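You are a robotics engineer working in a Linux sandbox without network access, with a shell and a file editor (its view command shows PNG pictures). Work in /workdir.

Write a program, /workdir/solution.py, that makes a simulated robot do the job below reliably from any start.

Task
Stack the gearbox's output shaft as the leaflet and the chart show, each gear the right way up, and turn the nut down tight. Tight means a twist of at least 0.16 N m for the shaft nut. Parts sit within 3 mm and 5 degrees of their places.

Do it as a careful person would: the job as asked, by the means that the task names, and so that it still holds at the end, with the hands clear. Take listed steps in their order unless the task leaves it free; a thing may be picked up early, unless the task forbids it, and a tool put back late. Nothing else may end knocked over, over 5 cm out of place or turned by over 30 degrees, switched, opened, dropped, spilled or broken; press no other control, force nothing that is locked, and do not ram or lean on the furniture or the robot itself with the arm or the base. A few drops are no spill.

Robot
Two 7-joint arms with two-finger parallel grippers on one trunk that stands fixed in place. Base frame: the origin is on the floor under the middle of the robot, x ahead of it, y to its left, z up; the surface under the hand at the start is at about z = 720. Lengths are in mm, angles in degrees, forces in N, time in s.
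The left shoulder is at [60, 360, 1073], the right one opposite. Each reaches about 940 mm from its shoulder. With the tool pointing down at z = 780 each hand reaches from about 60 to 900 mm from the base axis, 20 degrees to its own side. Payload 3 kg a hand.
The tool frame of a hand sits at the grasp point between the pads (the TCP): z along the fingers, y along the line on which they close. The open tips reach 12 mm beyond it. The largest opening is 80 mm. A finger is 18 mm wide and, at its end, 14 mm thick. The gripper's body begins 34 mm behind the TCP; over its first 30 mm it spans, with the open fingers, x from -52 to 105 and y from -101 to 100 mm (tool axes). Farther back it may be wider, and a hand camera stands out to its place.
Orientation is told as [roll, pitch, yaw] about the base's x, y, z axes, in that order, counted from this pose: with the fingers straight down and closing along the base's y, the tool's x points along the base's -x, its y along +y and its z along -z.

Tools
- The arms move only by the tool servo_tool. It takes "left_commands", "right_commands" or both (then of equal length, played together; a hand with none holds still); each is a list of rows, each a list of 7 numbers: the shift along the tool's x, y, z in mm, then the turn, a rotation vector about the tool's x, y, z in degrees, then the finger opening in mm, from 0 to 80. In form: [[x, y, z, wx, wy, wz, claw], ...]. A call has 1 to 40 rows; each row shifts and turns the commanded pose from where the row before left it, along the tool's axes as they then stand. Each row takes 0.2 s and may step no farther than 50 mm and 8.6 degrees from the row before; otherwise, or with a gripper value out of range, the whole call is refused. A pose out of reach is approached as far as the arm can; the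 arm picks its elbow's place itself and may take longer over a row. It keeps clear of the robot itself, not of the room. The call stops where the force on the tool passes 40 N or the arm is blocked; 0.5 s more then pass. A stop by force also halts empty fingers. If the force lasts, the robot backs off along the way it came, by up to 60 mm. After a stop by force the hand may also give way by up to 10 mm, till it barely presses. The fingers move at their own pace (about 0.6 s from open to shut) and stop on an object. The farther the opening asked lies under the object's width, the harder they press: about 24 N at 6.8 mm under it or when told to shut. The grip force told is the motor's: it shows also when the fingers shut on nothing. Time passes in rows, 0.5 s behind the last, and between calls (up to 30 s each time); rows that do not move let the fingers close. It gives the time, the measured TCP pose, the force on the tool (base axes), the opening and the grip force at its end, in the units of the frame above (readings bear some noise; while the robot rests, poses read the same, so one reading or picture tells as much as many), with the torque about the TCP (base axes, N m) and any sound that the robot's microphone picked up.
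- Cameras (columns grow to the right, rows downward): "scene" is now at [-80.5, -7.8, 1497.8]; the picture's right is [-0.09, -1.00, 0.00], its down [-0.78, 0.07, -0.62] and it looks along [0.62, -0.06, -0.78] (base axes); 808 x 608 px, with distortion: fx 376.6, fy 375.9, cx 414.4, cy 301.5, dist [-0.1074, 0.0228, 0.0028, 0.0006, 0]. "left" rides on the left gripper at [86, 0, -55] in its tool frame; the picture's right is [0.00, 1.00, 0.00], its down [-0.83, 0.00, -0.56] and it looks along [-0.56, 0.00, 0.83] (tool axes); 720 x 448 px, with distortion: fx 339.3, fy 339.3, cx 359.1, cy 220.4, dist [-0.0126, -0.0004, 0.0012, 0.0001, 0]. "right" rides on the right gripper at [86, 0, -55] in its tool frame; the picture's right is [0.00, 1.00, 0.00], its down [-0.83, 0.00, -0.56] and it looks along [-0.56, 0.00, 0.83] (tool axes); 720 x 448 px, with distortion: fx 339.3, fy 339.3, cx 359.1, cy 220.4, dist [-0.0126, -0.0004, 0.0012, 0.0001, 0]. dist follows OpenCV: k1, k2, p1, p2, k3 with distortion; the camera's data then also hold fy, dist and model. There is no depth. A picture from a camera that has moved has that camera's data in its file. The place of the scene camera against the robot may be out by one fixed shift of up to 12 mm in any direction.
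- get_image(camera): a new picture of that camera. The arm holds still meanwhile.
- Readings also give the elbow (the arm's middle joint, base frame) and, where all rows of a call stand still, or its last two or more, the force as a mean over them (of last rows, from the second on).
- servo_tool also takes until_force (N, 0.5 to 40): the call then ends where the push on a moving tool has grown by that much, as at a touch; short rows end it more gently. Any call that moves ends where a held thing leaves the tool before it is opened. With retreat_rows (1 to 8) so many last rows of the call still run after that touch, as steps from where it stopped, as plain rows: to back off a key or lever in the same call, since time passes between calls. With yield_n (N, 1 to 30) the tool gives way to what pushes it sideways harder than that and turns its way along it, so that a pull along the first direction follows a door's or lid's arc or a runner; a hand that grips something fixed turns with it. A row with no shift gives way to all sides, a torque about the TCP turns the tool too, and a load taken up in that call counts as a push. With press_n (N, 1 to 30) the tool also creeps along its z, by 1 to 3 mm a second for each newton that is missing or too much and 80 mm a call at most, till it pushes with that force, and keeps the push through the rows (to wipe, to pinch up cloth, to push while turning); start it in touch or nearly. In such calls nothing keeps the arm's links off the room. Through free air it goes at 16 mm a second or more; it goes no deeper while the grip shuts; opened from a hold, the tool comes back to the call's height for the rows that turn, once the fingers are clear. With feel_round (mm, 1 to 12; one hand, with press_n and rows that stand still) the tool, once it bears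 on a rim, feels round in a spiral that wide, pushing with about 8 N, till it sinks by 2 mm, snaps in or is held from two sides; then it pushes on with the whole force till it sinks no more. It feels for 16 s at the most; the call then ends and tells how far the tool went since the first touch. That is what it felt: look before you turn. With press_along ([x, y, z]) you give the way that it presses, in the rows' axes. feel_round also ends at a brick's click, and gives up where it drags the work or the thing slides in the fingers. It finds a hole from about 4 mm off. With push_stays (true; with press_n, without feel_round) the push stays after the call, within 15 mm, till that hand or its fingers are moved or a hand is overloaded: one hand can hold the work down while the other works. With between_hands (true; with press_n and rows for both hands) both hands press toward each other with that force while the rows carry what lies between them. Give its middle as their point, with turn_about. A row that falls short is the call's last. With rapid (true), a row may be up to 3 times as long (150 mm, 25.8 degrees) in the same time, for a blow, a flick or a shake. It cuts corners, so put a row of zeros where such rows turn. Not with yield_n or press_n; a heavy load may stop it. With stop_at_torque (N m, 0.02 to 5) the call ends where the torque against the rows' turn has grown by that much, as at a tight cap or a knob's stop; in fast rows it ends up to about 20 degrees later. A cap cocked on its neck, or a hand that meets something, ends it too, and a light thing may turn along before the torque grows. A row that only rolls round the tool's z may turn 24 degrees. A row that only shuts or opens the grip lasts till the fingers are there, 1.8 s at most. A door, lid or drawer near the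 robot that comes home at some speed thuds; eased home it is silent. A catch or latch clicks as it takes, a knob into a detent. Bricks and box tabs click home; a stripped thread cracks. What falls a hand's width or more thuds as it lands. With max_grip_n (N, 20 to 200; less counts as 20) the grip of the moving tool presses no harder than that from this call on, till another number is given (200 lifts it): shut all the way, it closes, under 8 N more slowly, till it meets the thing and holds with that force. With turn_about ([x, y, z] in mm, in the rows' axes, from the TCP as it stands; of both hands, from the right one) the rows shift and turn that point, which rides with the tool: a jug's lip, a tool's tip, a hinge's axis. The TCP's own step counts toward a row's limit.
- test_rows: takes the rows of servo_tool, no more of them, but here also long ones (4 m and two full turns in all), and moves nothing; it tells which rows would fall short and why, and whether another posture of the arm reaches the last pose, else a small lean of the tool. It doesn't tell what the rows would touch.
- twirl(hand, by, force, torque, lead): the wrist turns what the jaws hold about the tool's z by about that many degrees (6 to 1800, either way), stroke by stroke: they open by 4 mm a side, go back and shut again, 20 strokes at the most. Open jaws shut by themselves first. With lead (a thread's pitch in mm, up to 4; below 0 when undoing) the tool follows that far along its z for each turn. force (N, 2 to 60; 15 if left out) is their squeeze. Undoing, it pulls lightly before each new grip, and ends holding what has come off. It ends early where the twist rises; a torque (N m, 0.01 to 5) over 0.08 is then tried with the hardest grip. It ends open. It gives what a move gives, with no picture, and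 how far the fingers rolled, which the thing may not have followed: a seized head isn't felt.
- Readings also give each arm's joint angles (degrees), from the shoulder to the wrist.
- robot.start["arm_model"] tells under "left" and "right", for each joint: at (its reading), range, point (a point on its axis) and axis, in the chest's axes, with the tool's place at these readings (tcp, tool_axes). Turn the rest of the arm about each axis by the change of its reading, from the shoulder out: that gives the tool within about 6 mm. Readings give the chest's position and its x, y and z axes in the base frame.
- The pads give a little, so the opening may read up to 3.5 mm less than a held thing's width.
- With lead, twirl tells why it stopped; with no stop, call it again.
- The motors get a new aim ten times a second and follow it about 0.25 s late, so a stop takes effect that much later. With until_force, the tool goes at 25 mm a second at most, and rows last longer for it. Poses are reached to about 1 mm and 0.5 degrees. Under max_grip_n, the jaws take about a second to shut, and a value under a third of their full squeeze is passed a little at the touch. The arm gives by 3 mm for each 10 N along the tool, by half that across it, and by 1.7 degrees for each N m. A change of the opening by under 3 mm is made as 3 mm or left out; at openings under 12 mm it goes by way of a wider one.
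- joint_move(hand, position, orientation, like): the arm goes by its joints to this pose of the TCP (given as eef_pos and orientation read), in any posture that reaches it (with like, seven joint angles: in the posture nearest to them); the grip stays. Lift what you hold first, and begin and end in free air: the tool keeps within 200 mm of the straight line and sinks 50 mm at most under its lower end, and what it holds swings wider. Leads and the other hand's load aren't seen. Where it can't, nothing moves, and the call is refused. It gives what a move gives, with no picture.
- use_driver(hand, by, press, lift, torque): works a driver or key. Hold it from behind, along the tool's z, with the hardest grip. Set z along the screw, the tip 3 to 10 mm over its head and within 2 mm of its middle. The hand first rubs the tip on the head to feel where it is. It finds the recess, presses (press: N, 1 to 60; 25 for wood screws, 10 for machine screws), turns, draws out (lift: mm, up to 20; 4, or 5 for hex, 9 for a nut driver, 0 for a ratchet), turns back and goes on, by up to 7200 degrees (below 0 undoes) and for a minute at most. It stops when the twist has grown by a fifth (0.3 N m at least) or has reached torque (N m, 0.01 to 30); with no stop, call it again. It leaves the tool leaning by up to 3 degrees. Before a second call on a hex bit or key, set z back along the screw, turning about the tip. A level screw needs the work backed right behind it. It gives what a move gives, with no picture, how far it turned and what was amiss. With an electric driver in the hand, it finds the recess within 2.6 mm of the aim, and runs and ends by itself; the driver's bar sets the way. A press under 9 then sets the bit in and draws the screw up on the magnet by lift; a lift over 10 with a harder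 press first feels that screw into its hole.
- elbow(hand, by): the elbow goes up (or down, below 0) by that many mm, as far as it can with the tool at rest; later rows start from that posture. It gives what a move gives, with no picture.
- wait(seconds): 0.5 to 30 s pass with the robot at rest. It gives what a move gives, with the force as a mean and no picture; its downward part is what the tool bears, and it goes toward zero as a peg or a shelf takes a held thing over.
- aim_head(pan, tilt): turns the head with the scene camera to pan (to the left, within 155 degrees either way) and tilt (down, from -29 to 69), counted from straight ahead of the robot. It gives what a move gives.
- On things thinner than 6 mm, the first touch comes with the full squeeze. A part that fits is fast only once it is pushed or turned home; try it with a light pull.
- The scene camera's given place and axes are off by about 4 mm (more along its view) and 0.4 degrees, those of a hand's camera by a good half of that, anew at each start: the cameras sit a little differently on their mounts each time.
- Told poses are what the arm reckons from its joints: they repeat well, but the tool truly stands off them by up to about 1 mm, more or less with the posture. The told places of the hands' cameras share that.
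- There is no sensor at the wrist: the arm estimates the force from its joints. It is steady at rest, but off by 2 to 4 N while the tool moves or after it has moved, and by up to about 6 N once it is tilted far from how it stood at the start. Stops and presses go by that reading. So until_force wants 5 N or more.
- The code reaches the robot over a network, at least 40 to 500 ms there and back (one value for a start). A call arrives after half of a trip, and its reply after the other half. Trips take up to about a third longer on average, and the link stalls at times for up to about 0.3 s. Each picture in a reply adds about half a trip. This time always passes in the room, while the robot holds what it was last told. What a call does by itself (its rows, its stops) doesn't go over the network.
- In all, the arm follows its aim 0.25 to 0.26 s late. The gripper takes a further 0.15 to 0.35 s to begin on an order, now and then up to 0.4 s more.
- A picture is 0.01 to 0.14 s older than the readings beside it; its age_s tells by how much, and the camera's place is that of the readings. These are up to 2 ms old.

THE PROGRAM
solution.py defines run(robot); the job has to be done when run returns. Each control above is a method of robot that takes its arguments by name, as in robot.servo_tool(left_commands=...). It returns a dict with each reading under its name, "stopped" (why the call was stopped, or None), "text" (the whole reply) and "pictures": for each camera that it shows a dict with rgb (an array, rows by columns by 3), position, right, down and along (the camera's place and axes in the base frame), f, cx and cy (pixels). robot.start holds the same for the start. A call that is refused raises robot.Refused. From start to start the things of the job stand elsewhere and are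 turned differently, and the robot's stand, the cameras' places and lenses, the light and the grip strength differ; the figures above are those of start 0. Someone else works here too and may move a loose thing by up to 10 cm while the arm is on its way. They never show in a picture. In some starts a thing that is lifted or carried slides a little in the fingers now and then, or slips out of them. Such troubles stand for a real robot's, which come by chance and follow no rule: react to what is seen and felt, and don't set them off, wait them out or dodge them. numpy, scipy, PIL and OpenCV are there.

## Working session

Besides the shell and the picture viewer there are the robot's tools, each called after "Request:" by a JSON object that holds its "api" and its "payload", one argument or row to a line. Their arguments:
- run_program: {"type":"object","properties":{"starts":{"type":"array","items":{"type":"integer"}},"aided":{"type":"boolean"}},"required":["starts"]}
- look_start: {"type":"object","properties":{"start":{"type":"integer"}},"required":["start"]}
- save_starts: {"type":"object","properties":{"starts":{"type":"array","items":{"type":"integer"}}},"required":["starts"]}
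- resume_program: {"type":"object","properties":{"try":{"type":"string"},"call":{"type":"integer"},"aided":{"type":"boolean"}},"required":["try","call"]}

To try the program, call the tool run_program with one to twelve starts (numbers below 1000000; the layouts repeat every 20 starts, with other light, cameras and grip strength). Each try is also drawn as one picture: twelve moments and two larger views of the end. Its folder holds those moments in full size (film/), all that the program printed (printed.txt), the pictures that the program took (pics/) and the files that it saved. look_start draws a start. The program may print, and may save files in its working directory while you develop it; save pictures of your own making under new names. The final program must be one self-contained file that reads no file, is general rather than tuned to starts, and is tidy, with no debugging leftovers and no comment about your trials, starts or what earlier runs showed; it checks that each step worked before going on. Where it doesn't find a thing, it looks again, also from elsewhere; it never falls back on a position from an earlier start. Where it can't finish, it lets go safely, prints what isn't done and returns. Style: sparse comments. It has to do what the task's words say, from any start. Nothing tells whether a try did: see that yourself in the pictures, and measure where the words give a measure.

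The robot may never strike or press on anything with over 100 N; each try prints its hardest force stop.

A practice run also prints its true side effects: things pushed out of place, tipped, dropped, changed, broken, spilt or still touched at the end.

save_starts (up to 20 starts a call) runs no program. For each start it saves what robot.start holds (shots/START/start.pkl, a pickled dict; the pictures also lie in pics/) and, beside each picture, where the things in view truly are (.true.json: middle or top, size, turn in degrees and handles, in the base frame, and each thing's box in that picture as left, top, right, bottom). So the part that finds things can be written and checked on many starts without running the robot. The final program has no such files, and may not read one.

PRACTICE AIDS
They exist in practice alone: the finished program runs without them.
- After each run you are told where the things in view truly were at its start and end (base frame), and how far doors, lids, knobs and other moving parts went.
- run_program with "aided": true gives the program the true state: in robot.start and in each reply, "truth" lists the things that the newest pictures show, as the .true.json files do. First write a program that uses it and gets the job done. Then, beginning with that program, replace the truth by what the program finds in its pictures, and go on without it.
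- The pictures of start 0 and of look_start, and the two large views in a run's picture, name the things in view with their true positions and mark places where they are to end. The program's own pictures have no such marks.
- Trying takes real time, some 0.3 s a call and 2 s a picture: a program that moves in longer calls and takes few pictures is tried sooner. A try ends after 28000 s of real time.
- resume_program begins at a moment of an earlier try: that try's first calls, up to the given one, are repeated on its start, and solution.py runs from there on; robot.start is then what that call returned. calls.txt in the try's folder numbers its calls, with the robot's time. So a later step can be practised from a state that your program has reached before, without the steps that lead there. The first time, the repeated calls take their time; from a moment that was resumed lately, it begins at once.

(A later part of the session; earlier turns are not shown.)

Request:
{"api": "run_program", "payload": {
  "starts": [42,55,27,30],
  "aided": true
}}

```text
start 42: the program ran to its end; ended at 1948 s after 1088 calls; force stops 0; side effects: w third was dropped, not set down; w hub was dropped, not set down; w second was dropped, not set down; w sleeve was dropped, not set down; w bearing top was dropped, not set down; w fourth was dropped, not set down; picture: runs/020_start42/film.png
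truly, at the start (base frame, mm): large ball bearing middle [464.0, 348.0, 728.0], turned -120.0 degrees; thrust washer middle [716.0, -168.0, 735.0], turned -91.0 degrees; needle bearing middle [683.0, 112.0, 734.0], turned -43.0 degrees; first gear middle [564.0, -311.0, 734.0], turned 161.0 degrees; brass synchro ring middle [711.0, 254.0, 737.0], turned -83.0 degrees; synchro hub middle [456.0, -48.0, 728.0], turned -21.0 degrees; shift sleeve middle [689.0, -395.0, 730.0], turned 90.0 degrees; brass synchro ring middle [699.0, 348.0, 737.0], turned -83.0 degrees; needle bearing middle [486.0, 259.0, 734.0], turned 18.0 degrees; second gear middle [581.0, 242.0, 734.0], turned -1.0 degrees; thrust washer middle [687.0, 438.0, 735.0], turned -83.0 degrees; third gear middle [465.0, 106.0, 731.0], turned -153.0 degrees; spacer ring middle [464.0, -192.0, 726.0], turned -96.0 degrees; fourth gear middle [580.0, -113.0, 730.0], turned -135.0 degrees; small ball bearing middle [436.0, -285.0, 727.0], turned -63.0 degrees; nut washer middle [718.0, -83.0, 734.0], turned -91.0 degrees
truly, at the end (base frame, mm): large ball bearing middle [595.0, 50.0, 756.0], turned -107.0 degrees; first gear middle [595.0, 51.0, 782.0], turned 160.0 degrees; shift sleeve middle [595.0, 50.0, 804.0], turned 36.0 degrees; second gear middle [594.0, 50.0, 827.0], turned -114.0 degrees; third gear middle [595.0, 50.0, 856.0], turned -63.0 degrees; fourth gear middle [595.0, 50.0, 889.0], turned 15.0 degrees; small ball bearing middle [595.0, 50.0, 906.0], turned -129.0 degrees; shaft nut middle [595.0, 50.0, 922.0], turned 93.0 degrees
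1346 step 14 stopped in row 3 (right hand): the held thing left the tool; the co
1518 step 16 the nut is not in the fingers
1549 step 16 the nut is out of reach
1612 step 16 the nut is not in the fingers

start 55: the program ran to its end; ended at 1802 s after 946 calls; force stops 0; side effects: w hub was dropped, not set down; w fourth was dropped, not set down; w first was dropped, not set down; w bearing low was dropped, not set down; w sleeve was dropped, not set down; picture: runs/020_start55/film.png
truly, at the start (base frame, mm): large ball bearing middle [493.0, 419.0, 728.0], turned 141.0 degrees; thrust washer middle [591.0, -314.0, 735.0], turned -96.0 degrees; needle bearing middle [309.0, -108.0, 734.0], turned -39.0 degrees; first gear middle [494.0, -345.0, 734.0], turned -88.0 degrees; brass synchro ring middle [644.0, 112.0, 737.0], turned -89.0 degrees; synchro hub middle [361.0, 25.0, 728.0], turned 130.0 degrees; shift sleeve middle [517.0, -450.0, 730.0], turned -9.0 degrees; brass synchro ring middle [642.0, 207.0, 737.0], turned -89.0 degrees; needle bearing middle [359.0, 239.0, 734.0], turned 10.0 degrees; second gear middle [440.0, 243.0, 734.0], turned 91.0 degrees; thrust washer middle [641.0, 297.0, 735.0], turned -89.0 degrees; third gear middle [475.0, 102.0, 731.0], turned 60.0 degrees; spacer ring middle [392.0, -84.0, 726.0], turned -146.0 degrees; fourth gear middle [462.0, -238.0, 730.0], turned -142.0 degrees; small ball bearing middle [336.0, -475.0, 727.0], turned 45.0 degrees; nut washer middle [600.0, -230.0, 734.0], turned -96.0 degrees
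truly, at the end (base frame, mm): large ball bearing middle [495.0, -50.0, 756.0], turned 152.0 degrees; first gear middle [495.0, -50.0, 782.0], turned 34.0 degrees; shift sleeve middle [495.0, -50.0, 804.0], turned 81.0 degrees; second gear middle [495.0, -50.0, 827.0], turned 92.0 degrees; third gear middle [495.0, -50.0, 856.0], turned 90.0 degrees; fourth gear middle [495.0, -50.0, 889.0], turned -66.0 degrees; small ball bearing middle [495.0, -50.0, 906.0], turned 45.0 degrees; nut washer middle [495.0, -50.0, 914.0], turned 146.0 degrees; shaft nut middle [495.0, -50.0, 924.0], turned 149.0 degrees
1039 step 8 stopped (left hand): the held thing left the tool; the commanded po

start 27: the program ran to its end; ended at 1471 s after 770 calls; force stops 0; side effects: w needles on the floor; picture: runs/020_start27/film.png
truly, at the start (base frame, mm): large ball bearing middle [702.0, 523.0, 728.0], turned 168.0 degrees; thrust washer middle [759.0, -257.0, 735.0], turned -89.0 degrees; needle bearing middle [513.0, -167.0, 734.0], turned 63.0 degrees; first gear middle [622.0, -272.0, 734.0], turned -112.0 degrees; brass synchro ring middle [819.0, 189.0, 737.0], turned -78.0 degrees; synchro hub middle [678.0, 306.0, 728.0], turned 50.0 degrees; shift sleeve middle [558.0, -489.0, 730.0], turned 1.0 degrees; brass synchro ring middle [799.0, 282.0, 737.0], turned -78.0 degrees; needle bearing middle [604.0, 407.0, 734.0], turned -73.0 degrees; second gear middle [554.0, 297.0, 734.0], turned 37.0 degrees; thrust washer middle [780.0, 370.0, 735.0], turned -78.0 degrees; third gear middle [551.0, 146.0, 731.0], turned 162.0 degrees; spacer ring middle [665.0, -168.0, 726.0], turned 118.0 degrees; fourth gear middle [651.0, -90.0, 730.0], turned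 -21.0 degrees; small ball bearing middle [816.0, -407.0, 727.0], turned -44.0 degrees; nut washer middle [758.0, -172.0, 734.0], turned -89.0 degrees
truly, at the end (base frame, mm): large ball bearing middle [645.0, 50.0, 756.0], turned 170.0 degrees; first gear middle [645.0, 50.0, 782.0], turned -9.0 degrees; synchro hub middle [645.0, 50.0, 805.0], turned 108.0 degrees; shift sleeve middle [645.0, 49.0, 804.0], turned 50.0 degrees; brass synchro ring middle [646.0, 50.0, 817.0], turned 0.0 degrees; second gear middle [554.0, 297.0, 734.0], turned 37.0 degrees; thrust washer middle [780.0, 370.0, 735.0], turned -78.0 degrees; third gear middle [536.0, -88.0, 731.0], turned 132.0 degrees; spacer ring middle [665.0, -168.0, 726.0], turned 118.0 degrees; fourth gear middle [651.0, -90.0, 730.0], turned -21.0 degrees; small ball bearing middle [816.0, -407.0, 727.0], turned -44.0 degrees; nut washer middle [758.0, -172.0, 734.0], turned -89.0 degrees; shaft nut middle [627.0, -401.0, 726.0], turned 76.0 degrees; ribbed board middle [759.0, -217.0, 726.0], turned -89.0 degrees
654 step 5 stopped in row 1 (left hand): the held thing left the tool; the com
716 step 5 stopped in row 5 (left hand): the held thing left the tool; the com
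1080 step 8 the needle bearing is out of reach
1133 step 8 the needle bearing is out of reach
1197 step 8 no needle bearing was found
1264 step 8 no needle bearing was found
1328 step 8 no needle bearing was found
1394 step 8 no needle bearing was found
1458 step 8 no needle bearing was found
Stopped: no needle bearing was found. Not done: needle bearing, second gear, thrust washer, third gear, spacer, fourth gear, small bearing, nut washer, nut

start 30: the program ran to its end; ended at 1524 s after 945 calls; force stops 0; side effects: none; picture: runs/020_start30/film.png
truly, at the start (base frame, mm): large ball bearing middle [546.0, 436.0, 728.0], turned -24.0 degrees; thrust washer middle [785.0, -297.0, 735.0], turned -98.0 degrees; needle bearing middle [601.0, -348.0, 734.0], turned 65.0 degrees; first gear middle [642.0, -235.0, 734.0], turned 106.0 degrees; brass synchro ring middle [754.0, 144.0, 737.0], turned -92.0 degrees; synchro hub middle [544.0, -113.0, 728.0], turned -12.0 degrees; shift sleeve middle [518.0, -224.0, 730.0], turned -158.0 degrees; brass synchro ring middle [756.0, 239.0, 737.0], turned -92.0 degrees; needle bearing middle [500.0, -14.0, 734.0], turned 51.0 degrees; second gear middle [597.0, 282.0, 734.0], turned -76.0 degrees; thrust washer middle [759.0, 329.0, 735.0], turned -92.0 degrees; third gear middle [730.0, 42.0, 731.0], turned 55.0 degrees; spacer ring middle [747.0, -65.0, 726.0], turned 171.0 degrees; fourth gear middle [638.0, -121.0, 730.0], turned 134.0 degrees; small ball bearing middle [475.0, -392.0, 727.0], turned 84.0 degrees; nut washer middle [797.0, -213.0, 734.0], turned -98.0 degrees
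truly, at the end (base frame, mm): large ball bearing middle [645.0, 0.0, 756.0], turned -84.0 degrees; first gear middle [645.0, 0.0, 782.0], turned -3.0 degrees; shift sleeve middle [645.0, 0.0, 804.0], turned 64.0 degrees; second gear middle [645.0, 0.0, 827.0], turned -75.0 degrees; third gear middle [645.0, -1.0, 856.0], turned 175.0 degrees; spacer ring middle [645.0, 0.0, 873.0], turned -10.0 degrees; fourth gear middle [879.0, -373.0, 748.0], turned -37.0 degrees; small ball bearing middle [475.0, -392.0, 727.0], turned 84.0 degrees; nut washer middle [848.0, -212.0, 731.0], turned -101.0 degrees; shaft nut middle [694.0, -451.0, 726.0], turned -109.0 degrees; ribbed board middle [757.0, 238.0, 726.0], turned -91.0 degrees; ribbed board middle [814.0, -259.0, 726.0], turned -103.0 degrees; section chart middle [966.0, -219.0, 853.0], turned -86.0 degrees
67 step 0 the large bearing is not in the fingers
498 step 3 it found no way there; nothing moved
1273 step 13 the fourth gear is out of reach
1312 step 13 the fourth gear is out of reach
1350 step 13 the fourth gear is out of reach
1390 step 13 the fourth gear is out of reach
1429 step 13 the fourth gear is out of reach
1470 step 13 the fourth gear is out of reach
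1511 step 13 the fourth gear is out of reach
Stopped: the fourth gear is out of reach. Not done: fourth gear, small bearing, nut washer, nut
```

```bash
cd /workdir && ls && wc -l src/*.py && cat src/a_core.py
```

```text
dev
pics
runs
shots
solution.py
src
src_011
start0
v
  112 src/a_core.py
  190 src/b_vision.py
   53 src/c_parts.py
  276 src/d_find.py
  224 src/e_arm.py
  578 src/f_job.py
 1433 total
"""Stacks the gearbox's output shaft and tightens its nut. Units: mm, degrees, N."""
from collections import namedtuple
from copy import copy
from itertools import product

import cv2
import numpy as np
from scipy.ndimage import gaussian_filter1d, maximum_filter, maximum_filter1d
from scipy.optimize import least_squares, linear_sum_assignment
from scipy.spatial.distance import cdist
from scipy.spatial.transform import Rotation as Rot

HANDS = ('left', 'right')
SIDE = {'left': 1, 'right': -1}
DOWN = np.diag([-1., 1., -1.])
UP = np.array([0., 0., 1.])
TABLE = 720.
TORQUE = 0.22


class Trouble(Exception):
    """A step did not work out."""


def attitude(yaw=0., pitch=0., roll=0.):
    return Rot.from_euler('xyz', [roll, pitch, yaw], degrees=True).as_matrix() @ DOWN


def turn(vector):
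    return Rot.from_rotvec(np.radians(vector)).as_matrix()


def unit(v):
    return v / np.maximum(np.linalg.norm(v, axis=-1, keepdims=True), 1e-9)


def at(xy, z):
    return np.array([xy[0], xy[1], z], float)


def gap(a, b):
    return float(np.hypot(a[0] - b[0], a[1] - b[1]))


def angle(a, b):
    return float(np.degrees(np.arccos(np.clip(unit(a) @ unit(b), -1, 1))))


def tipped(axis, start=UP):
    """The shortest turn that brings start onto this axis."""
    return turn(unit(np.cross(start, axis) + [1e-7, 0, 0]) * angle(start, axis))


def circle(centre, radius):
    a = np.arange(12) * np.pi / 6
    return centre + radius * np.c_[np.cos(a), np.sin(a), 0 * a]


class Kinematics:
    """Forward and inverse kinematics of one arm, for many postures at once."""

    def __init__(self, model, chest, side):
        self.side = side
        self.zero = np.array(model['at'], float)
        self.limits = np.array(model['range'], float)
        self.points = np.array(model['point']) + chest
        self.axes = unit(np.array(model['axis'], float))
        self.tcp = np.array(model['tcp']) + chest
        self.tool = Rot.from_matrix(np.array(model['tool_axes']).T).as_matrix()
        self.cross = np.array([np.cross(np.eye(3), a) for a in self.axes])

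    def forward(self, q):
        a = np.radians(np.atleast_2d(q) - self.zero)[:, :, None, None]
        R, t = np.tile(np.eye(3), (len(a), 1, 1)), np.zeros((len(a), 3))
        points, axes = [], []
        for i, K in enumerate(self.cross):
            points.append(R @ self.points[i] + t)
            axes.append(R @ self.axes[i])
            R = R @ (np.eye(3) + np.sin(a[:, i]) * K + (1 - np.cos(a[:, i])) * (K @ K))
            t = points[-1] - R @ self.points[i]
        return R @ self.tcp + t, R @ self.tool, np.stack(points, 1), np.stack(axes, 1)

    def inverse(self, p, R, seeds, rounds=50):
        """Gives the postures, whether each reaches, and how far each is from a singular one."""
        q = np.atleast_2d(seeds).astype(float)
        for _ in range(rounds):
            t, Q, points, axes = self.forward(q)
            error = np.c_[(p - t) / 300, Rot.from_matrix(R @ Q.transpose(0, 2, 1)).as_rotvec()]
            Jt = np.concatenate([np.cross(axes, t[:, None] - points) / 300, axes], 2)
            J = Jt.transpose(0, 2, 1)
            step = (Jt @ np.linalg.solve(J @ Jt + 1e-3 * np.eye(6), error[..., None]))[..., 0]
            step /= np.maximum(1, abs(step).max(1, keepdims=True) / 0.35)
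            q = np.clip(q + np.degrees(step), self.limits[:, 0] + 4, self.limits[:, 1] - 4)
        return q, np.linalg.norm(error, axis=1) < 2e-3, np.linalg.svd(J, compute_uv=False)[:, -1]

    def balls(self, q):
        """Spheres that cover the wrist, the forearm and the elbow."""
        t, R, points, axes = self.forward(q)
        wrist, z = points[:, 5], R[:, :, 2]
        out = unit(np.cross(z, np.cross(t - wrist, z)))
        inward = self.side * np.cross(z, out)
        back = axes[:, 4] * np.sign(((points[:, 3] - wrist) * axes[:, 4]).sum(1))[:, None]
        centres = [wrist, wrist + 80 * inward, wrist + 85 * inward + 80 * back, wrist + 60 * inward + 160 * back,
                   wrist + 220 * back, wrist + 300 * back, points[:, 3],
                   wrist + 85 * out - 35 * z, wrist + 85 * out + 15 * z]
        return np.stack(centres, 1), np.array([60., 56, 42, 52, 62, 62, 85, 54, 52])

    def upright(self, p, yaw=0.):
        """A guess at the elbow-up posture over p."""
        bearing = np.degrees(np.arctan2(p[1] - self.points[0, 1], p[0] - self.points[0, 0]))
        roll = (self.side * (yaw - bearing) + 225) % 360 - 225
        return np.array([-self.side * bearing, 15, 0, 110, 0, 55, roll])
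```

```bash
cd /workdir && ls src dev && cat dev/lg && cat dev/build.py
```

```text
dev:
ba.py
build.py
cam.py
cheat.py
d2.py
devtail.py
dims.py
drop.py
drop1.py
drop2.py
dv.py
e1.py
e2.py
e3.py
e4.py
e5.py
e6.py
e7.py
ed.py
hm.py
kin0.py
lg
lib0.py
lib1.py
lo.py
lo2.py
m.py
pa.py
pl.py
pl2.py
pl3.py
pt.py
q1.py
q2.py
s1.py
sh1.py
shafts.npy
shafts2.npy
smoke.py
ss.py
sv.py
t1.py
t2.py
topng.py
up.py
v1.py
v2.py
v3.py
v4.py
v5.py
vt.py
x1.py
x2.py
x3.py
x4.py
x5.py

src:
a_core.py
b_vision.py
c_parts.py
d_find.py
e_arm.py
f_job.py
#!/bin/bash
# usage: lg run start [grep -E pattern]
grep -E "${3:-.}" /workdir/runs/$1_start$2/log.txt | tr -s ' ' | sed "s/\[ /[/g; s/ \]/]/g; s/'//g" | cut -c1-${W:-230}
#!/usr/bin/env python3
import glob, sys, re
s = ''.join(open(f).read() for f in sorted(glob.glob('/workdir/src/*.py')))
if 'final' in sys.argv:
    s = ''.join(l for l in s.splitlines(True) if not re.match(r'\s*log\(', l))
else:
    s += open('/workdir/dev/devtail.py').read()
    for f in sys.argv[1:]: s += open(f).read()
    s += '''_run = run
def run(robot):
    try: _run(robot)
    except Exception as e:
        log('CRASH', traceback.format_exc()); raise SystemExit(repr(e)[:100])
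'''
open('/workdir/solution.py', 'w').write(s)
compile(s, 'solution.py', 'exec'); print(len(s.splitlines()), 'lines')
```

```bash
cd /workdir && cat src/b_vision.py src/c_parts.py
```

```text
def edge_strength(across, lengthwise):
    strength = across ** 3 / (across ** 2 + 9 * lengthwise ** 2 + 4)
    return strength / (strength + 16)


class View:
    """A picture with its camera, placed in any frame."""

    def __init__(self, picture, eye=None, axes=None):
        self.lens = picture
        self.rgb = picture['rgb'].astype(np.float32)
        self.tone = cv2.GaussianBlur(self.rgb * 130 / np.median(self.rgb), (0, 0), 0.6)
        self.eye = np.array(picture['position'], float) if eye is None else eye
        self.axes = np.array([picture['right'], picture['down'], picture['along']], float) if axes is None else axes
        self.free = np.ones(self.rgb.shape[:2], np.uint8)
        self.free[:2] = self.free[-2:] = self.free[:, :2] = self.free[:, -2:] = 0

    def tuned(self, part):
        """The same view; for a brass part, with edges of hue rather than of brightness."""
        view = copy(self)
        if part.metal == 'brass':
            hue = np.log(self.tone + 10)
            view.tone = np.dstack([110 * (hue - hue.mean(2, keepdims=True)), 0.2 * self.tone.mean(2)])
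        return view

    def project(self, points):
        c = (points - self.eye) @ self.axes.T
        depth = np.maximum(c[..., 2], 1e-3)
        x, y = np.clip(c[..., 0] / depth, -2, 2), np.clip(c[..., 1] / depth, -2, 2)
        k1, k2, p1, p2, k3 = self.lens['dist']
        r2 = x * x + y * y
        g = 1 + r2 * (k1 + r2 * (k2 + r2 * k3))
        u = self.lens['f'] * (x * g + 2 * p1 * x * y + p2 * (r2 + 2 * x * x)) + self.lens['cx']
        v = self.lens['fy'] * (y * g + p1 * (r2 + 2 * y * y) + 2 * p2 * x * y) + self.lens['cy']
        return np.stack([u, v], -1)

    def mask(self, points):
        cv2.fillConvexPoly(self.free, cv2.convexHull(np.rint(self.project(points)).astype(np.int32)), 0)

    def sees(self, points):
        uv = np.rint(self.project(points)).astype(int)
        h, w = self.free.shape
        return self.free[np.clip(uv[..., 1], 0, h - 1), np.clip(uv[..., 0], 0, w - 1)] > 0

    def colours(self, grid):
        return cv2.remap(self.rgb, self.project(grid).astype(np.float32), None, cv2.INTER_LINEAR)

    def tints(self, grid):
        """How far each grid point's colour belongs to each material."""
        ratio = np.log((cv2.GaussianBlur(self.colours(grid), (0, 0), 0.6) + 4) / (self.table + 4))
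        tint = ratio[..., ::2] - ratio[..., 1:2]
        far = np.stack([((tint - t) ** 2).sum(-1) for t in TINTS.values()])
        like = np.exp((far.min(0) - far) / 0.012)
        return dict(zip(TINTS, (like / like.sum(0)).astype(np.float32)))

    def edges(self, points, tangents, offsets):
        """Edge strength (0 to 1) across each model point at these pixel offsets, and the normals."""
        uv = self.project(points)
        along = unit(self.project(points + 0.1 * tangents) - uv)
        normal = along[:, ::-1] * [1, -1]
        line = uv[:, None] + offsets[:, None] * normal[:, None]

        def tone(a, n):
            where = line + (a * along + n * normal)[:, None]
            return cv2.remap(self.tone, where.astype(np.float32), None, cv2.INTER_CUBIC, borderMode=cv2.BORDER_REPLICATE)

        a, b, c, d = tone(-1, -0.6), tone(-1, 0.6), tone(1, -0.6), tone(1, 0.6)
        return edge_strength(np.linalg.norm(b + d - a - c, axis=2) / 2.4, np.linalg.norm(c + d - a - b, axis=2) / 4), normal

    def edge_maps(self, slack):
        """For twelve directions in the picture, the strength of such edges within so many pixels."""
        gx, gy = cv2.Sobel(self.tone, -1, 1, 0, scale=1 / 8), cv2.Sobel(self.tone, -1, 0, 1, scale=1 / 8)
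        slopes = [np.linalg.norm(gx * np.cos(a) + gy * np.sin(a), axis=2) for a in np.arange(12) * np.pi / 12]
        maps = [maximum_filter(edge_strength(slopes[i - 6], slopes[i]), int(1.5 * slack) | 1) for i in range(12)]
        return np.array([cv2.GaussianBlur(m, (0, 0), 0.6 * slack) for m in maps], np.float32)


class Shape:
    """A solid of revolution: (r, z) corners of its outside and of its bore, bottom up, and printed circles."""

    def __init__(self, outer, inner, marks=(), rough=()):
        self.outer, self.inner = np.array(outer, float), np.array(inner, float)
        self.radius, self.height = self.outer[:, 0].max(), self.outer[-1, 1]
        self.bore, self.marks = self.inner[:, 0].min(), marks
        self.circles = [(r, z, 0.4 if r in rough else 1.) for r, z in [*outer, *inner, *marks] if r > 0]

    def lowest(self, axis):
        """The height of the lowest point over the foot, with the shape lying along this axis."""
        return (self.outer @ [-np.hypot(*axis[:2]), axis[2]]).min()

    def solid(self, r, z):
        inside = (r > np.interp(z, *self.inner.T[::-1]) + 0.03) & (r < np.interp(z, *self.outer.T[::-1]) - 0.03)
        return inside & (z < self.height)

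    def trace(self, points, eye, step):
        """Heights through the shape from the top down, and for each ray its share and radius there."""
        z = np.arange(self.height - 0.1, self.outer[0, 1], -step)
        ray = eye - points
        t = (z - points[:, 2:]) / ray[:, 2:]
        return z, t, np.hypot(points[:, :1] + t * ray[:, :1], points[:, 1:2] + t * ray[:, 1:2])

    def hides(self, points, eye):
        z, t, r = self.trace(points, eye, 0.4)
        return (self.solid(r, z) & (t > 0) & (t < 1)).any(1)

    def render(self, points, eye):
        """For the rays through these points: whether they hit, whether on an upper face, and at what radius."""
        z, _, r = self.trace(points, eye, 1.)
        solid = self.solid(r, z)
        first = solid.argmax(1)
        r = r[np.arange(len(r)), first]
        return solid.any(1), ~self.solid(r, z[first] + 1.2), r

    def outline(self, eye, spacing):
        """Points, tangents and weights of the edges that show from eye, in the shape's frame."""
        facing, far = np.arctan2(eye[1], eye[0]), np.hypot(eye[0], eye[1])
        rows = []
        for r, z, weight in self.circles:
            n = int(2 * np.pi * r / spacing) + 1
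            a = facing + (np.arange(n) + 0.5) * 2 * np.pi / n
            rows.append(np.stack(np.broadcast_arrays(r * np.cos(a), r * np.sin(a), z, -np.sin(a), np.cos(a), 0, weight), 1))
        for (r, z0), (r1, z1) in zip(self.outer, self.outer[1:]):
            if r == r1 and far > 1.5 * r:
                steep = far / np.linalg.norm(eye)
                for a in facing + np.array([-1, 1]) * np.arccos(r / far):
                    rows += [[[r * np.cos(a), r * np.sin(a), z, 0, 0, 1, 1]]
                             for z in np.arange(z0 + 1, z1 - 0.5, spacing / steep)]
        rows = np.concatenate(rows)
        rows = rows[~self.hides(rows[:, :3], eye)]
        return rows[:, :3], rows[:, 3:6], rows[:, 6]

    def drawing(self, eye, foot, axis, spacing):
        """The outline at a pose, with lines that fall together in the picture counted once."""
        R = tipped(axis)
        points, tangents, weights = self.outline(R.T @ (eye - foot), spacing)
        points = foot + points @ R.T
        flat = unit(points - eye) * np.linalg.norm(foot - eye) / spacing
        return points, tangents @ R.T, 3 * spacing * weights / np.exp(-cdist(flat, flat, 'sqeuclidean')).sum(1)


Fit = namedtuple('Fit', 'foot axis score evidence')


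def fit(view, shape, foot, span, axis=UP, hidden=None, passes=2, pixels=4):
    """Matches a shape's edges to the picture within span (x, y, z in mm, tilts in degrees) of a pose."""
    rng = np.random.default_rng(0)
    span = np.r_[span, 0, 0, 0][:5].astype(float)
    lever = shape.height * (1 + axis[2]) / 2
    for stage in range(passes):
        R = tipped(axis)
        eye = R.T @ (view.eye - foot)
        pixel = np.linalg.norm(eye - lever * UP) / view.lens['f']
        local, tangents, weights = shape.outline(eye, pixels * pixel)
        points, tangents = foot + local @ R.T, tangents @ R.T
        shown = view.sees(points) if hidden is None else view.sees(points) & ~hidden(points)
        if shown.sum() < 10:
            return Fit(foot, axis, 0., 0.)
        points, tangents, weights = points[shown], tangents[shown], weights[shown]
        pivot = foot + lever * axis
        moves = [*np.eye(3), *(np.cross(np.radians(a), points - pivot) for a in R.T[:2])]
        uv = view.project(points)
        flow = np.stack([(view.project(points + 0.1 * m) - uv) * 10 for m in moves])
        reach = int(min(70, (np.linalg.norm(flow, axis=2).max(1) * span).sum() + 4))
        table, normal = view.edges(points, tangents, np.arange(-reach, reach + 0.1, 0.5))
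        J = 2 * (flow * normal).sum(2)
        scale = 2 / np.maximum(np.sqrt((J ** 2).mean(1)), 1e-6) * (span > 0)
        rows = np.arange(len(points)) * table.shape[1]

        def rate(steps, values):
            s = np.clip(steps @ J + 2 * reach, 0, 4 * reach - 1e-3)
            i = s.astype(int)
            return (values[rows + i] * (1 - s + i) + values[rows + i + 1] * (s - i)) @ weights / weights.sum()

        cells = np.prod(np.maximum(1, span / np.maximum(scale, 1e-6)))
        steps = rng.uniform(-1, 1, (int(np.clip(2 * cells, 100, 4000)), 5)) * span
        steps[0] = 0
        loose = np.linalg.inv(np.linalg.cholesky(J @ J.T / (4 * len(points)) + np.diag(4 / np.maximum(span, 1e-4) ** 2)))
        for blur, keep in ((3, 24), (2, 12), (1.2, 6), (0.6, 3), (0.25, 1), (0.1, 1), (0.04, 1))[2 if stage else 0:]:
            values = (gaussian_filter1d(maximum_filter1d(table, int(2 * blur) | 1), blur) if blur > 1 else table).ravel()
            steps = steps[np.argsort(-rate(steps, values))[:keep]]
            near = steps[:, None] + rng.normal(0, 0.5 * blur, (keep, 8 * int((span > 0).sum()), 5)) @ loose
            steps = np.clip(np.r_[steps, near.reshape(-1, 5)], -span, span)
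        scores = rate(steps, table.ravel())
        step = steps[scores.argmax()]
        axis = turn(R[:, :2] @ step[3:]) @ axis
        foot = pivot + step[:3] - lever * axis
        span = np.minimum(span, 4 * scale)
    return Fit(foot, axis, float(scores.max()), float((scores.max() - 0.14) * weights.sum() * pixels * pixel))


def wall(r, height, chamfer=0.5):
    """A cylinder's side with chamfered ends."""
    return [(r - chamfer, 0), (r, abs(chamfer)), (r, height - abs(chamfer)), (r - chamfer, height)]


def bore(r, height, chamfer=1.):
    return wall(r + 0.3, height, -chamfer)


def gear(steps, boss, hole, height, marks=()):
    outer = [*steps, (boss, steps[-1][1]), (boss, height - 0.5), (boss - 0.5, height)]
    return Shape(outer, bore(hole, height, 0.85), marks, rough=[r for r, _ in steps if r > boss])


# Log red/green and blue/green ratios, counted from the table's.
TINTS = {'table': (0, 0), 'board': (0.13, -0.17), 'steel': (-0.06, 0.2), 'brass': (0.17, -0.45),
         'copper': (0.34, -0.34), 'red': (0.5, 0.13), 'blue': (-0.28, 0.46)}

# width: between the pads; grip: TCP height over the foot; rest: height of the foot on a ribbed board;
# shade: brightness of a gear's face against its boss; under: width, grip and offset when taken upside down
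Part = namedtuple('Part', 'shape width grip rest metal seal shade under', defaults=(0, 'steel', None, None, None))
PARTS = {
    'large bearing': Part(Shape(wall(31, 16), bore(15, 16), [(19.55, 16), (26.9, 16)]), 62, 15, seal='red'),
    'thrust washer': Part(Shape(wall(26, 4), bore(15, 4, 0.8)), 52, 7, 13),
    'needle bearing': Part(Shape(wall(18, 29), bore(15, 29)), 36, 26, metal='brass'),
    'first gear': Part(gear([(40, 0), (40, 18), (30, 18), (30, 21.7)], 25, 18, 29, [(18.3, 21.1)]), 50, 34,
                       shade=0.56, under=(24, 26, 27.5)),
    'brass ring': Part(Shape(wall(29.5, 7.2), bore(25, 7.2, 1.1)), 59, 7.5, 13.4, 'brass'),
    'hub': Part(Shape([(27.8, 0.4), (27.5, 16)], bore(15, 16)), 56, 15),
    'sleeve': Part(Shape([(35, 0), (35, 6), (33, 6), (33, 14), (35, 14), (35, 20)],
                         [(29.3, 2), (28.3, 3), (28.3, 17), (29.3, 18), (31.5, 18), (31.5, 20)]), 70, 15),
    'second gear': Part(gear([(25, 0), (25, 8), (30, 8), (30, 11), (36, 11), (36, 22.2)], 25, 18, 29), 50, 35,
                        shade=0.94, under=(50, 34, 0)),
    'third gear': Part(gear([(32, 0), (32, 13)], 22, 13, 21), 44, 26.5, under=(66, 22, 0)),
    'spacer': Part(Shape(wall(18, 12), bore(13, 12)), 36, 14.5),
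    'fourth gear': Part(gear([(27, 0), (27, 12)], 20, 13, 20), 40, 25.5, under=(57, 22, 0)),
    'small bearing': Part(Shape(wall(25, 14), bore(11, 14), [(15.6, 14), (20.9, 14)]), 50, 14.5, seal='blue'),
    'nut washer': Part(Shape(wall(18, 3), bore(9.1, 3, 0.7)), 36, 8, 13),
    'nut': Part(Shape([(16.6, 0), (14, 2.5), (14, 13)], [(9.1, 0), (9.1, 1.9), (9.1, 13)],
                      [(10.1, 13), (12.9, 13)], rough=[14]), 28, 17, metal='brass', under=(31, 18, 0)),
}
SHAFT = Shape([(15, 0), (15, 93.9), (13, 96), (13, 147.8), (11, 149.9), (11, 161.9), (9, 163.8), (9, 182.3), (7.8, 184.3)],
              [(0, 0), (0, 184.3)])
SHOULDER = TABLE + 28
TIP = SHOULDER + SHAFT.height

# The leaflet's order, with each part's seat over the shaft's shoulder.
STACK = [('large bearing', 0), ('thrust washer', 16), ('needle bearing', 20), ('first gear', 20), ('brass ring', 41.5),
         ('hub', 49), ('sleeve', 46.5), ('brass ring', 65), ('needle bearing', 65), ('second gear', 65),
         ('thrust washer', 94), ('third gear', 98), ('spacer', 119), ('fourth gear', 131), ('small bearing', 151),
         ('nut washer', 165), ('nut', 168)]
```

```bash
cd /workdir && cat src/d_find.py
```

```text
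def level_grid(centre, half, step, z):
    xs, ys = (c + np.arange(-h, h + 1e-6, step) for c, h in zip(centre, half))
    return np.stack([*np.meshgrid(xs, ys, indexing='ij'), np.full((len(xs), len(ys)), float(z))], -1)


def find_plate(view):
    """The middle of the red plate that bears the shaft."""
    grid = level_grid((540, 0), (260, 400), 2, TABLE + 8)
    r, g, b = view.colours(grid).transpose(2, 0, 1)
    red = ((r > 1.5 * g) & (b > 0.7 * g) & (r > 50)).astype(np.float32)
    cover = cv2.GaussianBlur(cv2.blur(red, (65, 51)), (0, 0), 2)
    return grid[np.unravel_index(cover.argmax(), cover.shape)][:2] if cover.max() > 0.15 else None


def round_spots(views, centre, half, count):
    """The places on the table that are most clearly ringed by edges."""
    step = 1.5
    grid = level_grid(centre, half, step, TABLE + 17)
    x, y = np.meshgrid(*[np.arange(-24, 25)] * 2)
    r = np.maximum(np.hypot(x, y), 1)
    ring = ((r > 5) & (r < 24)) / r ** 3
    heat = np.zeros(grid.shape[:2], np.float32)
    for view in views:
        flat = cv2.remap(view.tone, view.project(grid).astype(np.float32), None, cv2.INTER_LINEAR)
        gx, gy = cv2.Sobel(flat, -1, 1, 0, scale=1 / 8), cv2.Sobel(flat, -1, 0, 1, scale=1 / 8)
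        xx, yy, xy = (gx * gx).sum(2), (gy * gy).sum(2), (gx * gy).sum(2)
        share = view.sees(grid) / (xx + yy + 100)
        votes = cv2.filter2D((xx - yy) * share, -1, ring * (x * x - y * y)) + cv2.filter2D(4 * xy * share, -1, ring * x * y)
        heat = np.maximum(heat, cv2.GaussianBlur(votes, (0, 0), 1.5))
    i, j = np.nonzero((heat == maximum_filter(heat, 33)) & (heat > 6))
    return [grid[i[k], j[k], :2] for k in np.argsort(-heat[i, j])[:count]]


def match_colours(view, part, spot):
    """Slides the part's expected colours over the picture: the area that agrees, and the place."""
    step, level = 1.5, TABLE + 17
    grid = level_grid(spot, (72, 72), step, level)
    tints, seen = view.tints(grid), view.sees(grid)
    tints['brass'] += tints['copper'] + (0.3 if part.rest else 0.8) * tints['board']
    n = int((part.shape.radius + 8) / step)
    origin = at(spot, TABLE + part.rest)
    hit, upper, r = part.shape.render(grid[48 - n:49 + n, 48 - n:49 + n].reshape(-1, 3) - origin, view.eye - origin)
    paint = {part.metal: hit & (upper | (part.metal != 'steel'))}
    if part.seal:
        paint[part.seal] = hit & upper & (r > part.shape.marks[0][0]) & (r < part.shape.marks[1][0])
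        paint[part.metal] &= ~paint[part.seal]
    elif part is PARTS['nut']:
        paint[part.metal] &= r > 13.5
    window = slice(48 - n - 14, 49 + n + 14)
    agree = sum(cv2.matchTemplate(((2 * tints[m] - 1) * seen)[window, window],
                                  mask.reshape(2 * n + 1, -1).astype(np.float32), cv2.TM_CCORR) for m, mask in paint.items())
    shift = np.array(np.unravel_index(agree.argmax(), agree.shape)) - 14
    return agree.max() * step ** 2, spot + step * shift


def best_views(views, spot):
    rim = circle(at(spot, TABLE + 17), 35)
    views = sorted(views, key=lambda v: np.linalg.norm(v.eye - rim.mean(0)) - 600 * v.sees(rim).mean())[:2]
    return views[:1] + [v for v in views[1:] if v.sees(rim).mean() > 0.8]


def rate_spot(views, spot):
    """For each kind of part, how well it suits this spot and where its middle would be."""
    views, rated = best_views(views, spot), {}
    for name, part in PARTS.items():
        marks = []
        for view in views:
            area, place = match_colours(view, part, spot)
            found = fit(view, part.shape, at(place, TABLE + part.rest), [3, 3], passes=1, pixels=2.5)
            merit = np.sqrt(max(area + 300, 0)) * max(found.score - 0.14, 0)
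            if part.shade:
                rings = np.array([circle(found.foot + 21 * UP, 31), circle(found.foot + 29 * UP, 22)])
                face, boss = np.median(view.colours(rings).sum(2), 1) + 1
                merit *= np.exp(-(np.log(face / boss / part.shade) / 0.5) ** 2)
            marks.append((merit, *found.foot + part.shape.height / 2 * UP))
        merit, *place = np.mean(marks, 0)
        rated[name] = merit, np.array(place)
    return rated


def changed_spots(before, after, centre, known, boards):
    """Where and how strongly something shows that did not lie there before; known things count for little."""
    def covered(things, margin):
        return np.any([np.linalg.norm(grid - t.middle, axis=2) < t.part.shape.radius + margin for t in things], 0)

    grid = level_grid(centre + [50, 0], (250, 596), 2, TABLE + 12)
    change, weight = 0, 1e-12
    for old, new in zip(before, after):
        a, b = (cv2.blur(np.log((view.colours(grid) + 8) / (view.table + 8)), (2, 2)) for view in (old, new))
        differs = np.linalg.norm(b - np.clip(b, cv2.erode(a, None), cv2.dilate(a, None)), axis=2) > 0.12
        tints = new.tints(grid)
        near = (old.sees(grid) & new.sees(grid)) * (400 / np.linalg.norm(grid - new.eye, axis=2)) ** 6
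        change, weight = change + near * differs * (1 - tints['table'] - tints['board'] * covered(boards, 45)), weight + near
    heat = cv2.GaussianBlur(change / weight * (1 - 0.85 * covered(known, 6)), (0, 0), 8)
    i, j = np.nonzero((heat == maximum_filter(heat, 21)) & (heat > 0.02))
    return np.c_[grid[i, j], heat[i, j]][np.argsort(-heat[i, j])]


def find_pose(view, part, spot, reach):
    """The likeliest poses of a part that lies any way up and shows within reach of this spot."""
    shape, ray = part.shape, unit(view.eye - spot)
    maps = view.edge_maps(1.3 * view.lens['f'] / np.linalg.norm(view.eye - spot))
    maps = ((maps - 0.12) * view.free).ravel()
    h, w = view.free.shape
    shifts = level_grid((0, 0), (reach, reach), 1.5, 0).reshape(-1, 3)
    slide = np.rint(view.project(spot + shifts) - view.project(spot)).astype(int) @ [1, w]
    axes = [turn([0, 0, yaw]) @ turn([0, tilt, 0]) @ UP for tilt in range(0, 181 if part.under else 91, 10)
            for yaw in np.linspace(0, 360, int(30 * np.sin(np.radians(tilt))) + 1, endpoint=False)]
    guesses = []
    for axis in axes:
        start, best = spot - shape.height / 2 * axis, []
        points, tangents, weights = shape.drawing(view.eye, start, axis, 3)
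        for lift in range(0, 31 if abs(axis[2]) > 0.75 else 13, 6):
            move = ray * (TABLE + lift - shape.lowest(axis) - start[2]) / ray[2]
            uv = view.project(points + move)
            du, dv = (view.project(points + move + 0.1 * tangents) - uv).T
            cells = np.rint(np.arctan2(dv, du) * 12 / np.pi).astype(int) % 12 * h * w + np.rint(uv).astype(int) @ [1, w]
            votes = maps.take(slide[:, None] + cells, mode='clip') @ weights
            best.append((votes.max(), start + move + shifts[votes.argmax()], axis))
        guesses.append(max(best, key=lambda guess: guess[0]))
    guesses.sort(key=lambda guess: (abs(guess[2][2]) < 0.999, -guess[0]))
    return [fit(view, shape, foot, [3, 3, 4, 7, 7], axis, pixels=2.5) for _, foot, axis in guesses[:14]]


def rib_yaw(view, spot):
    """The hand's yaw that closes across the ribs of the board under this spot, or None with no board."""
    grid = level_grid(spot, (45, 45), 1, TABLE + 8)
    board = view.tints(grid)['board'] * cv2.erode(view.sees(grid).astype(np.uint8), np.ones((5, 5)))
    if board.sum() < 900:
        return None
    grey = cv2.GaussianBlur(view.colours(grid).mean(2), (0, 0), 0.8)
    slope = cv2.Sobel(grey, -1, 0, 1) + 1j * cv2.Sobel(grey, -1, 1, 0)
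    weight = board * abs(slope) ** 2 / (abs(slope) ** 2 + 900)
    votes = np.bincount((np.rint(np.angle(slope, deg=True)) % 180).astype(int).ravel(), weight.ravel(), 180)
    return gaussian_filter1d(votes, 3, mode='wrap').argmax() + 90.


def flat_yaw(view, foot):
    """A yaw of the hand that closes on the nut's flats."""
    def score(yaw):
        a = np.radians(yaw + 30 + 60 * np.repeat(np.arange(6), 8))
        out, along = np.c_[np.cos(a), np.sin(a), 0 * a], np.c_[-np.sin(a), np.cos(a), 0 * a]
        rim = foot + 13.4 * out + np.tile([-7, -6, -5, -4, 4, 5, 6, 7], 6)[:, None] * along
        front = out @ unit(view.eye - foot) > -0.1
        points, tangents = np.r_[rim + 12.6 * UP, rim[front] + 2.5 * UP], np.r_[along, along[front]]
        return view.edges(points, tangents, np.array([-0.5, 0, 0.5]))[0].mean()
    return float(gaussian_filter1d([score(yaw) for yaw in range(60)], 2, mode='wrap').argmax())


class Loose(namedtuple('Loose', 'name foot axis ribs flats', defaults=(UP, None, 0.))):
    """A part on the table, with the yaws that close across its board's ribs and on its flats."""

    @property
    def part(self):
        return PARTS[self.name]

    @property
    def middle(self):
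        return self.foot + self.part.shape.height / 2 * self.axis

    @property
    def fallen(self):
        return self.axis[2] < 1 or (self.ribs is None and self.foot[2] > TABLE)

    @property
    def handle(self):
        """The part as the hand takes it, with the width, grip and offset for that."""
        if self.part.under and self.axis[2] < -0.35:
            return self.flipped(), *self.part.under
        return self, self.part.width, self.part.grip, 0

    def flipped(self):
        return self._replace(foot=2 * self.middle - self.foot, axis=-self.axis)


def describe(view, name, middle):
    """A part that stands upright, on the table or on a ribbed board, where the view shows this point."""
    part, ray = PARTS[name], view.eye - middle
    low, high = (fit(view, part.shape, at(middle + ray * (z + part.shape.height / 2 - middle[2]) / ray[2], z), [3, 3])
                 for z in (TABLE, TABLE + part.rest))
    ribs = rib_yaw(view, high.foot) if part.rest and high.score > 0.8 * low.score else None
    if ribs is not None:
        return Loose(name, high.foot, ribs=ribs)
    return Loose(name, at(low.foot, TABLE), flats=flat_yaw(view, low.foot) if name == 'nut' else 0.)


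def support(view, thing):
    """How much of a part's outline and colour the picture bears out."""
    shape = thing.part.shape
    points, tangents, weights = shape.drawing(view.eye, thing.foot, thing.axis, 1.5)
    edges = view.edges(points, tangents, np.array([0.]))[0][:, 0]
    core = np.array([circle(z * shape.height * UP, (shape.bore + shape.outer[-1, 0]) / 2) for z in (0.2, 0.5, 0.8)])
    tints = view.tints(thing.foot + core @ tipped(thing.axis).T)
    foreign = tints['table'] + 0.8 * tints['board'] + tints['brass' if thing.part.metal == 'steel' else 'steel']
    return (edges - 0.14) @ (weights * view.sees(points)) * min(1, 2.5 * (1 - foreign.mean()))


def resting(view, name, found):
    """A part as fitted, but drawn toward the camera as far as it would be sunk in the table."""
    ray, sunk = view.eye - found.foot, TABLE - found.foot[2] - PARTS[name].shape.lowest(found.axis)
    return Loose(name, found.foot + max(sunk, 0) * ray / ray[2], found.axis)


def recognise(view, name, spot, reach):
    """The evidence for a part that may have fallen near this spot, and how it lies."""
    thing = max((resting(view, name, found) for found in find_pose(view, PARTS[name], spot, reach)),
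                key=lambda t: support(view, t))
    upright = describe(view, name, thing.middle)
    apart = np.linalg.norm(thing.middle - upright.middle)
    if name == 'nut':
        insert = view.colours(circle(upright.foot + 13 * UP, 11.5)[None]).sum(2) < 0.65 * view.table.sum()
        alike = insert.mean() > 0.8 and apart < 7
    else:
        alike = angle(thing.axis, UP) < 5 and apart < 4
    if alike or 1.2 * support(view, upright) > support(view, thing):
        thing = upright
    return support(view, thing), thing if thing.axis[2] > 0 or thing.part.under else thing.flipped()


def colour_shows_through(view, part, found, hidden):
    """Whether a seal or brass shows where a plain steel part should cover it."""
    shape = part.shape
    top = np.array([circle(shape.height * UP, r) for r in np.arange(shape.inner[-1, 0], shape.outer[-1, 0], 0.5)])
    top = found.foot + top @ tipped(found.axis).T
    tints, shown = view.tints(top), view.sees(top) & ~hidden(top.reshape(-1, 3)).reshape(len(top), -1)
    coloured = ((1 - tints['steel'] - tints['table']) * shown).sum(1) / np.maximum(shown.sum(1), 3)
    log('colour', coloured.max())
    return part.metal == 'steel' and not part.seal and coloured.max() > 0.4


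def refit(view, thing):
    return resting(view, thing.name, fit(view, thing.part.shape, thing.foot, [4, 4, 4, 6, 6], thing.axis, passes=3))


def grasps(thing):
    """Ways to take a thing: the tool's pose and a cost."""
    (name, foot, axis, ribs, flats), width, grip, offset = thing.handle
    for yaw in range(0, 360, 10 if ribs is not None else 60 if name == 'nut' and not thing.fallen else 15):
        height, cost = max(grip, 13.5), 0
        if ribs is not None:
            along, across = abs(np.sin(np.radians(yaw))), abs(np.cos(np.radians(yaw)))
            if width / 2 * across - 9 * along > 12.5:
                height, cost = grip, 2 * along
            elif across < 0.25:
                cost = 4.5 + across
            else:
                continue
        for pitch in (0, -13, 13, -26, 26, -39, 39, 52, 70, 90):
            R = tipped(axis) @ attitude(yaw + (ribs or flats), pitch)
            lean, corner = angle(R[:, 2], -UP), 12 * (np.cos(np.radians(pitch)) - 1) + 9 * abs(np.sin(np.radians(pitch)))
            back = max(thing.part.shape.radius - 31, 0) * (pitch > 60)
            if lean < 55 and abs(R[2, 1]) < 0.35:
                yield (foot + (height + corner) * axis + offset * R[:, 1] - back * R[:, 2], R,
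                       cost + 6 * (pitch != 0) + (abs(pitch) + lean) / 12 + 8 * abs(R[2, 1]))


def follow(p, R, old, new):
    """A tool pose, carried along with a thing."""
    Q = tipped(new.axis, old.axis) @ turn([0, 0, (new.flats - old.flats + 30) % 60 - 30])
    return new.middle + Q @ (p - old.middle), Q @ R


def stand_foot(views, centre):
    """For each y, the x at which the leaflet's or the chart's stand begins."""
    grid = level_grid(centre + [250, 0], (150, 700), 2, TABLE)
    seen = np.array([v.sees(grid) for v in views])
    other = np.array([1 - t['table'] - t['board'] - t['brass'] for t in (v.tints(grid) for v in views)])
    paper = ((other * seen).sum(0) > 0.55 * seen.sum(0) - 0.01).astype(np.uint8)
    paper = cv2.morphologyEx(paper, cv2.MORPH_CLOSE, np.ones((3, 3)))
    x, y = np.mgrid[-8:9, -30:31]
    paper = np.any([cv2.morphologyEx(paper, cv2.MORPH_OPEN, (abs(x - slope * y) < 1.2).astype(np.uint8))
                    for slope in np.arange(-0.2, 0.21, 0.04)], 0)
    paper[-1] = True
    return grid[0, :, 1], -maximum_filter1d(-grid[paper.argmax(0), 0, 0], 15) - 4
```

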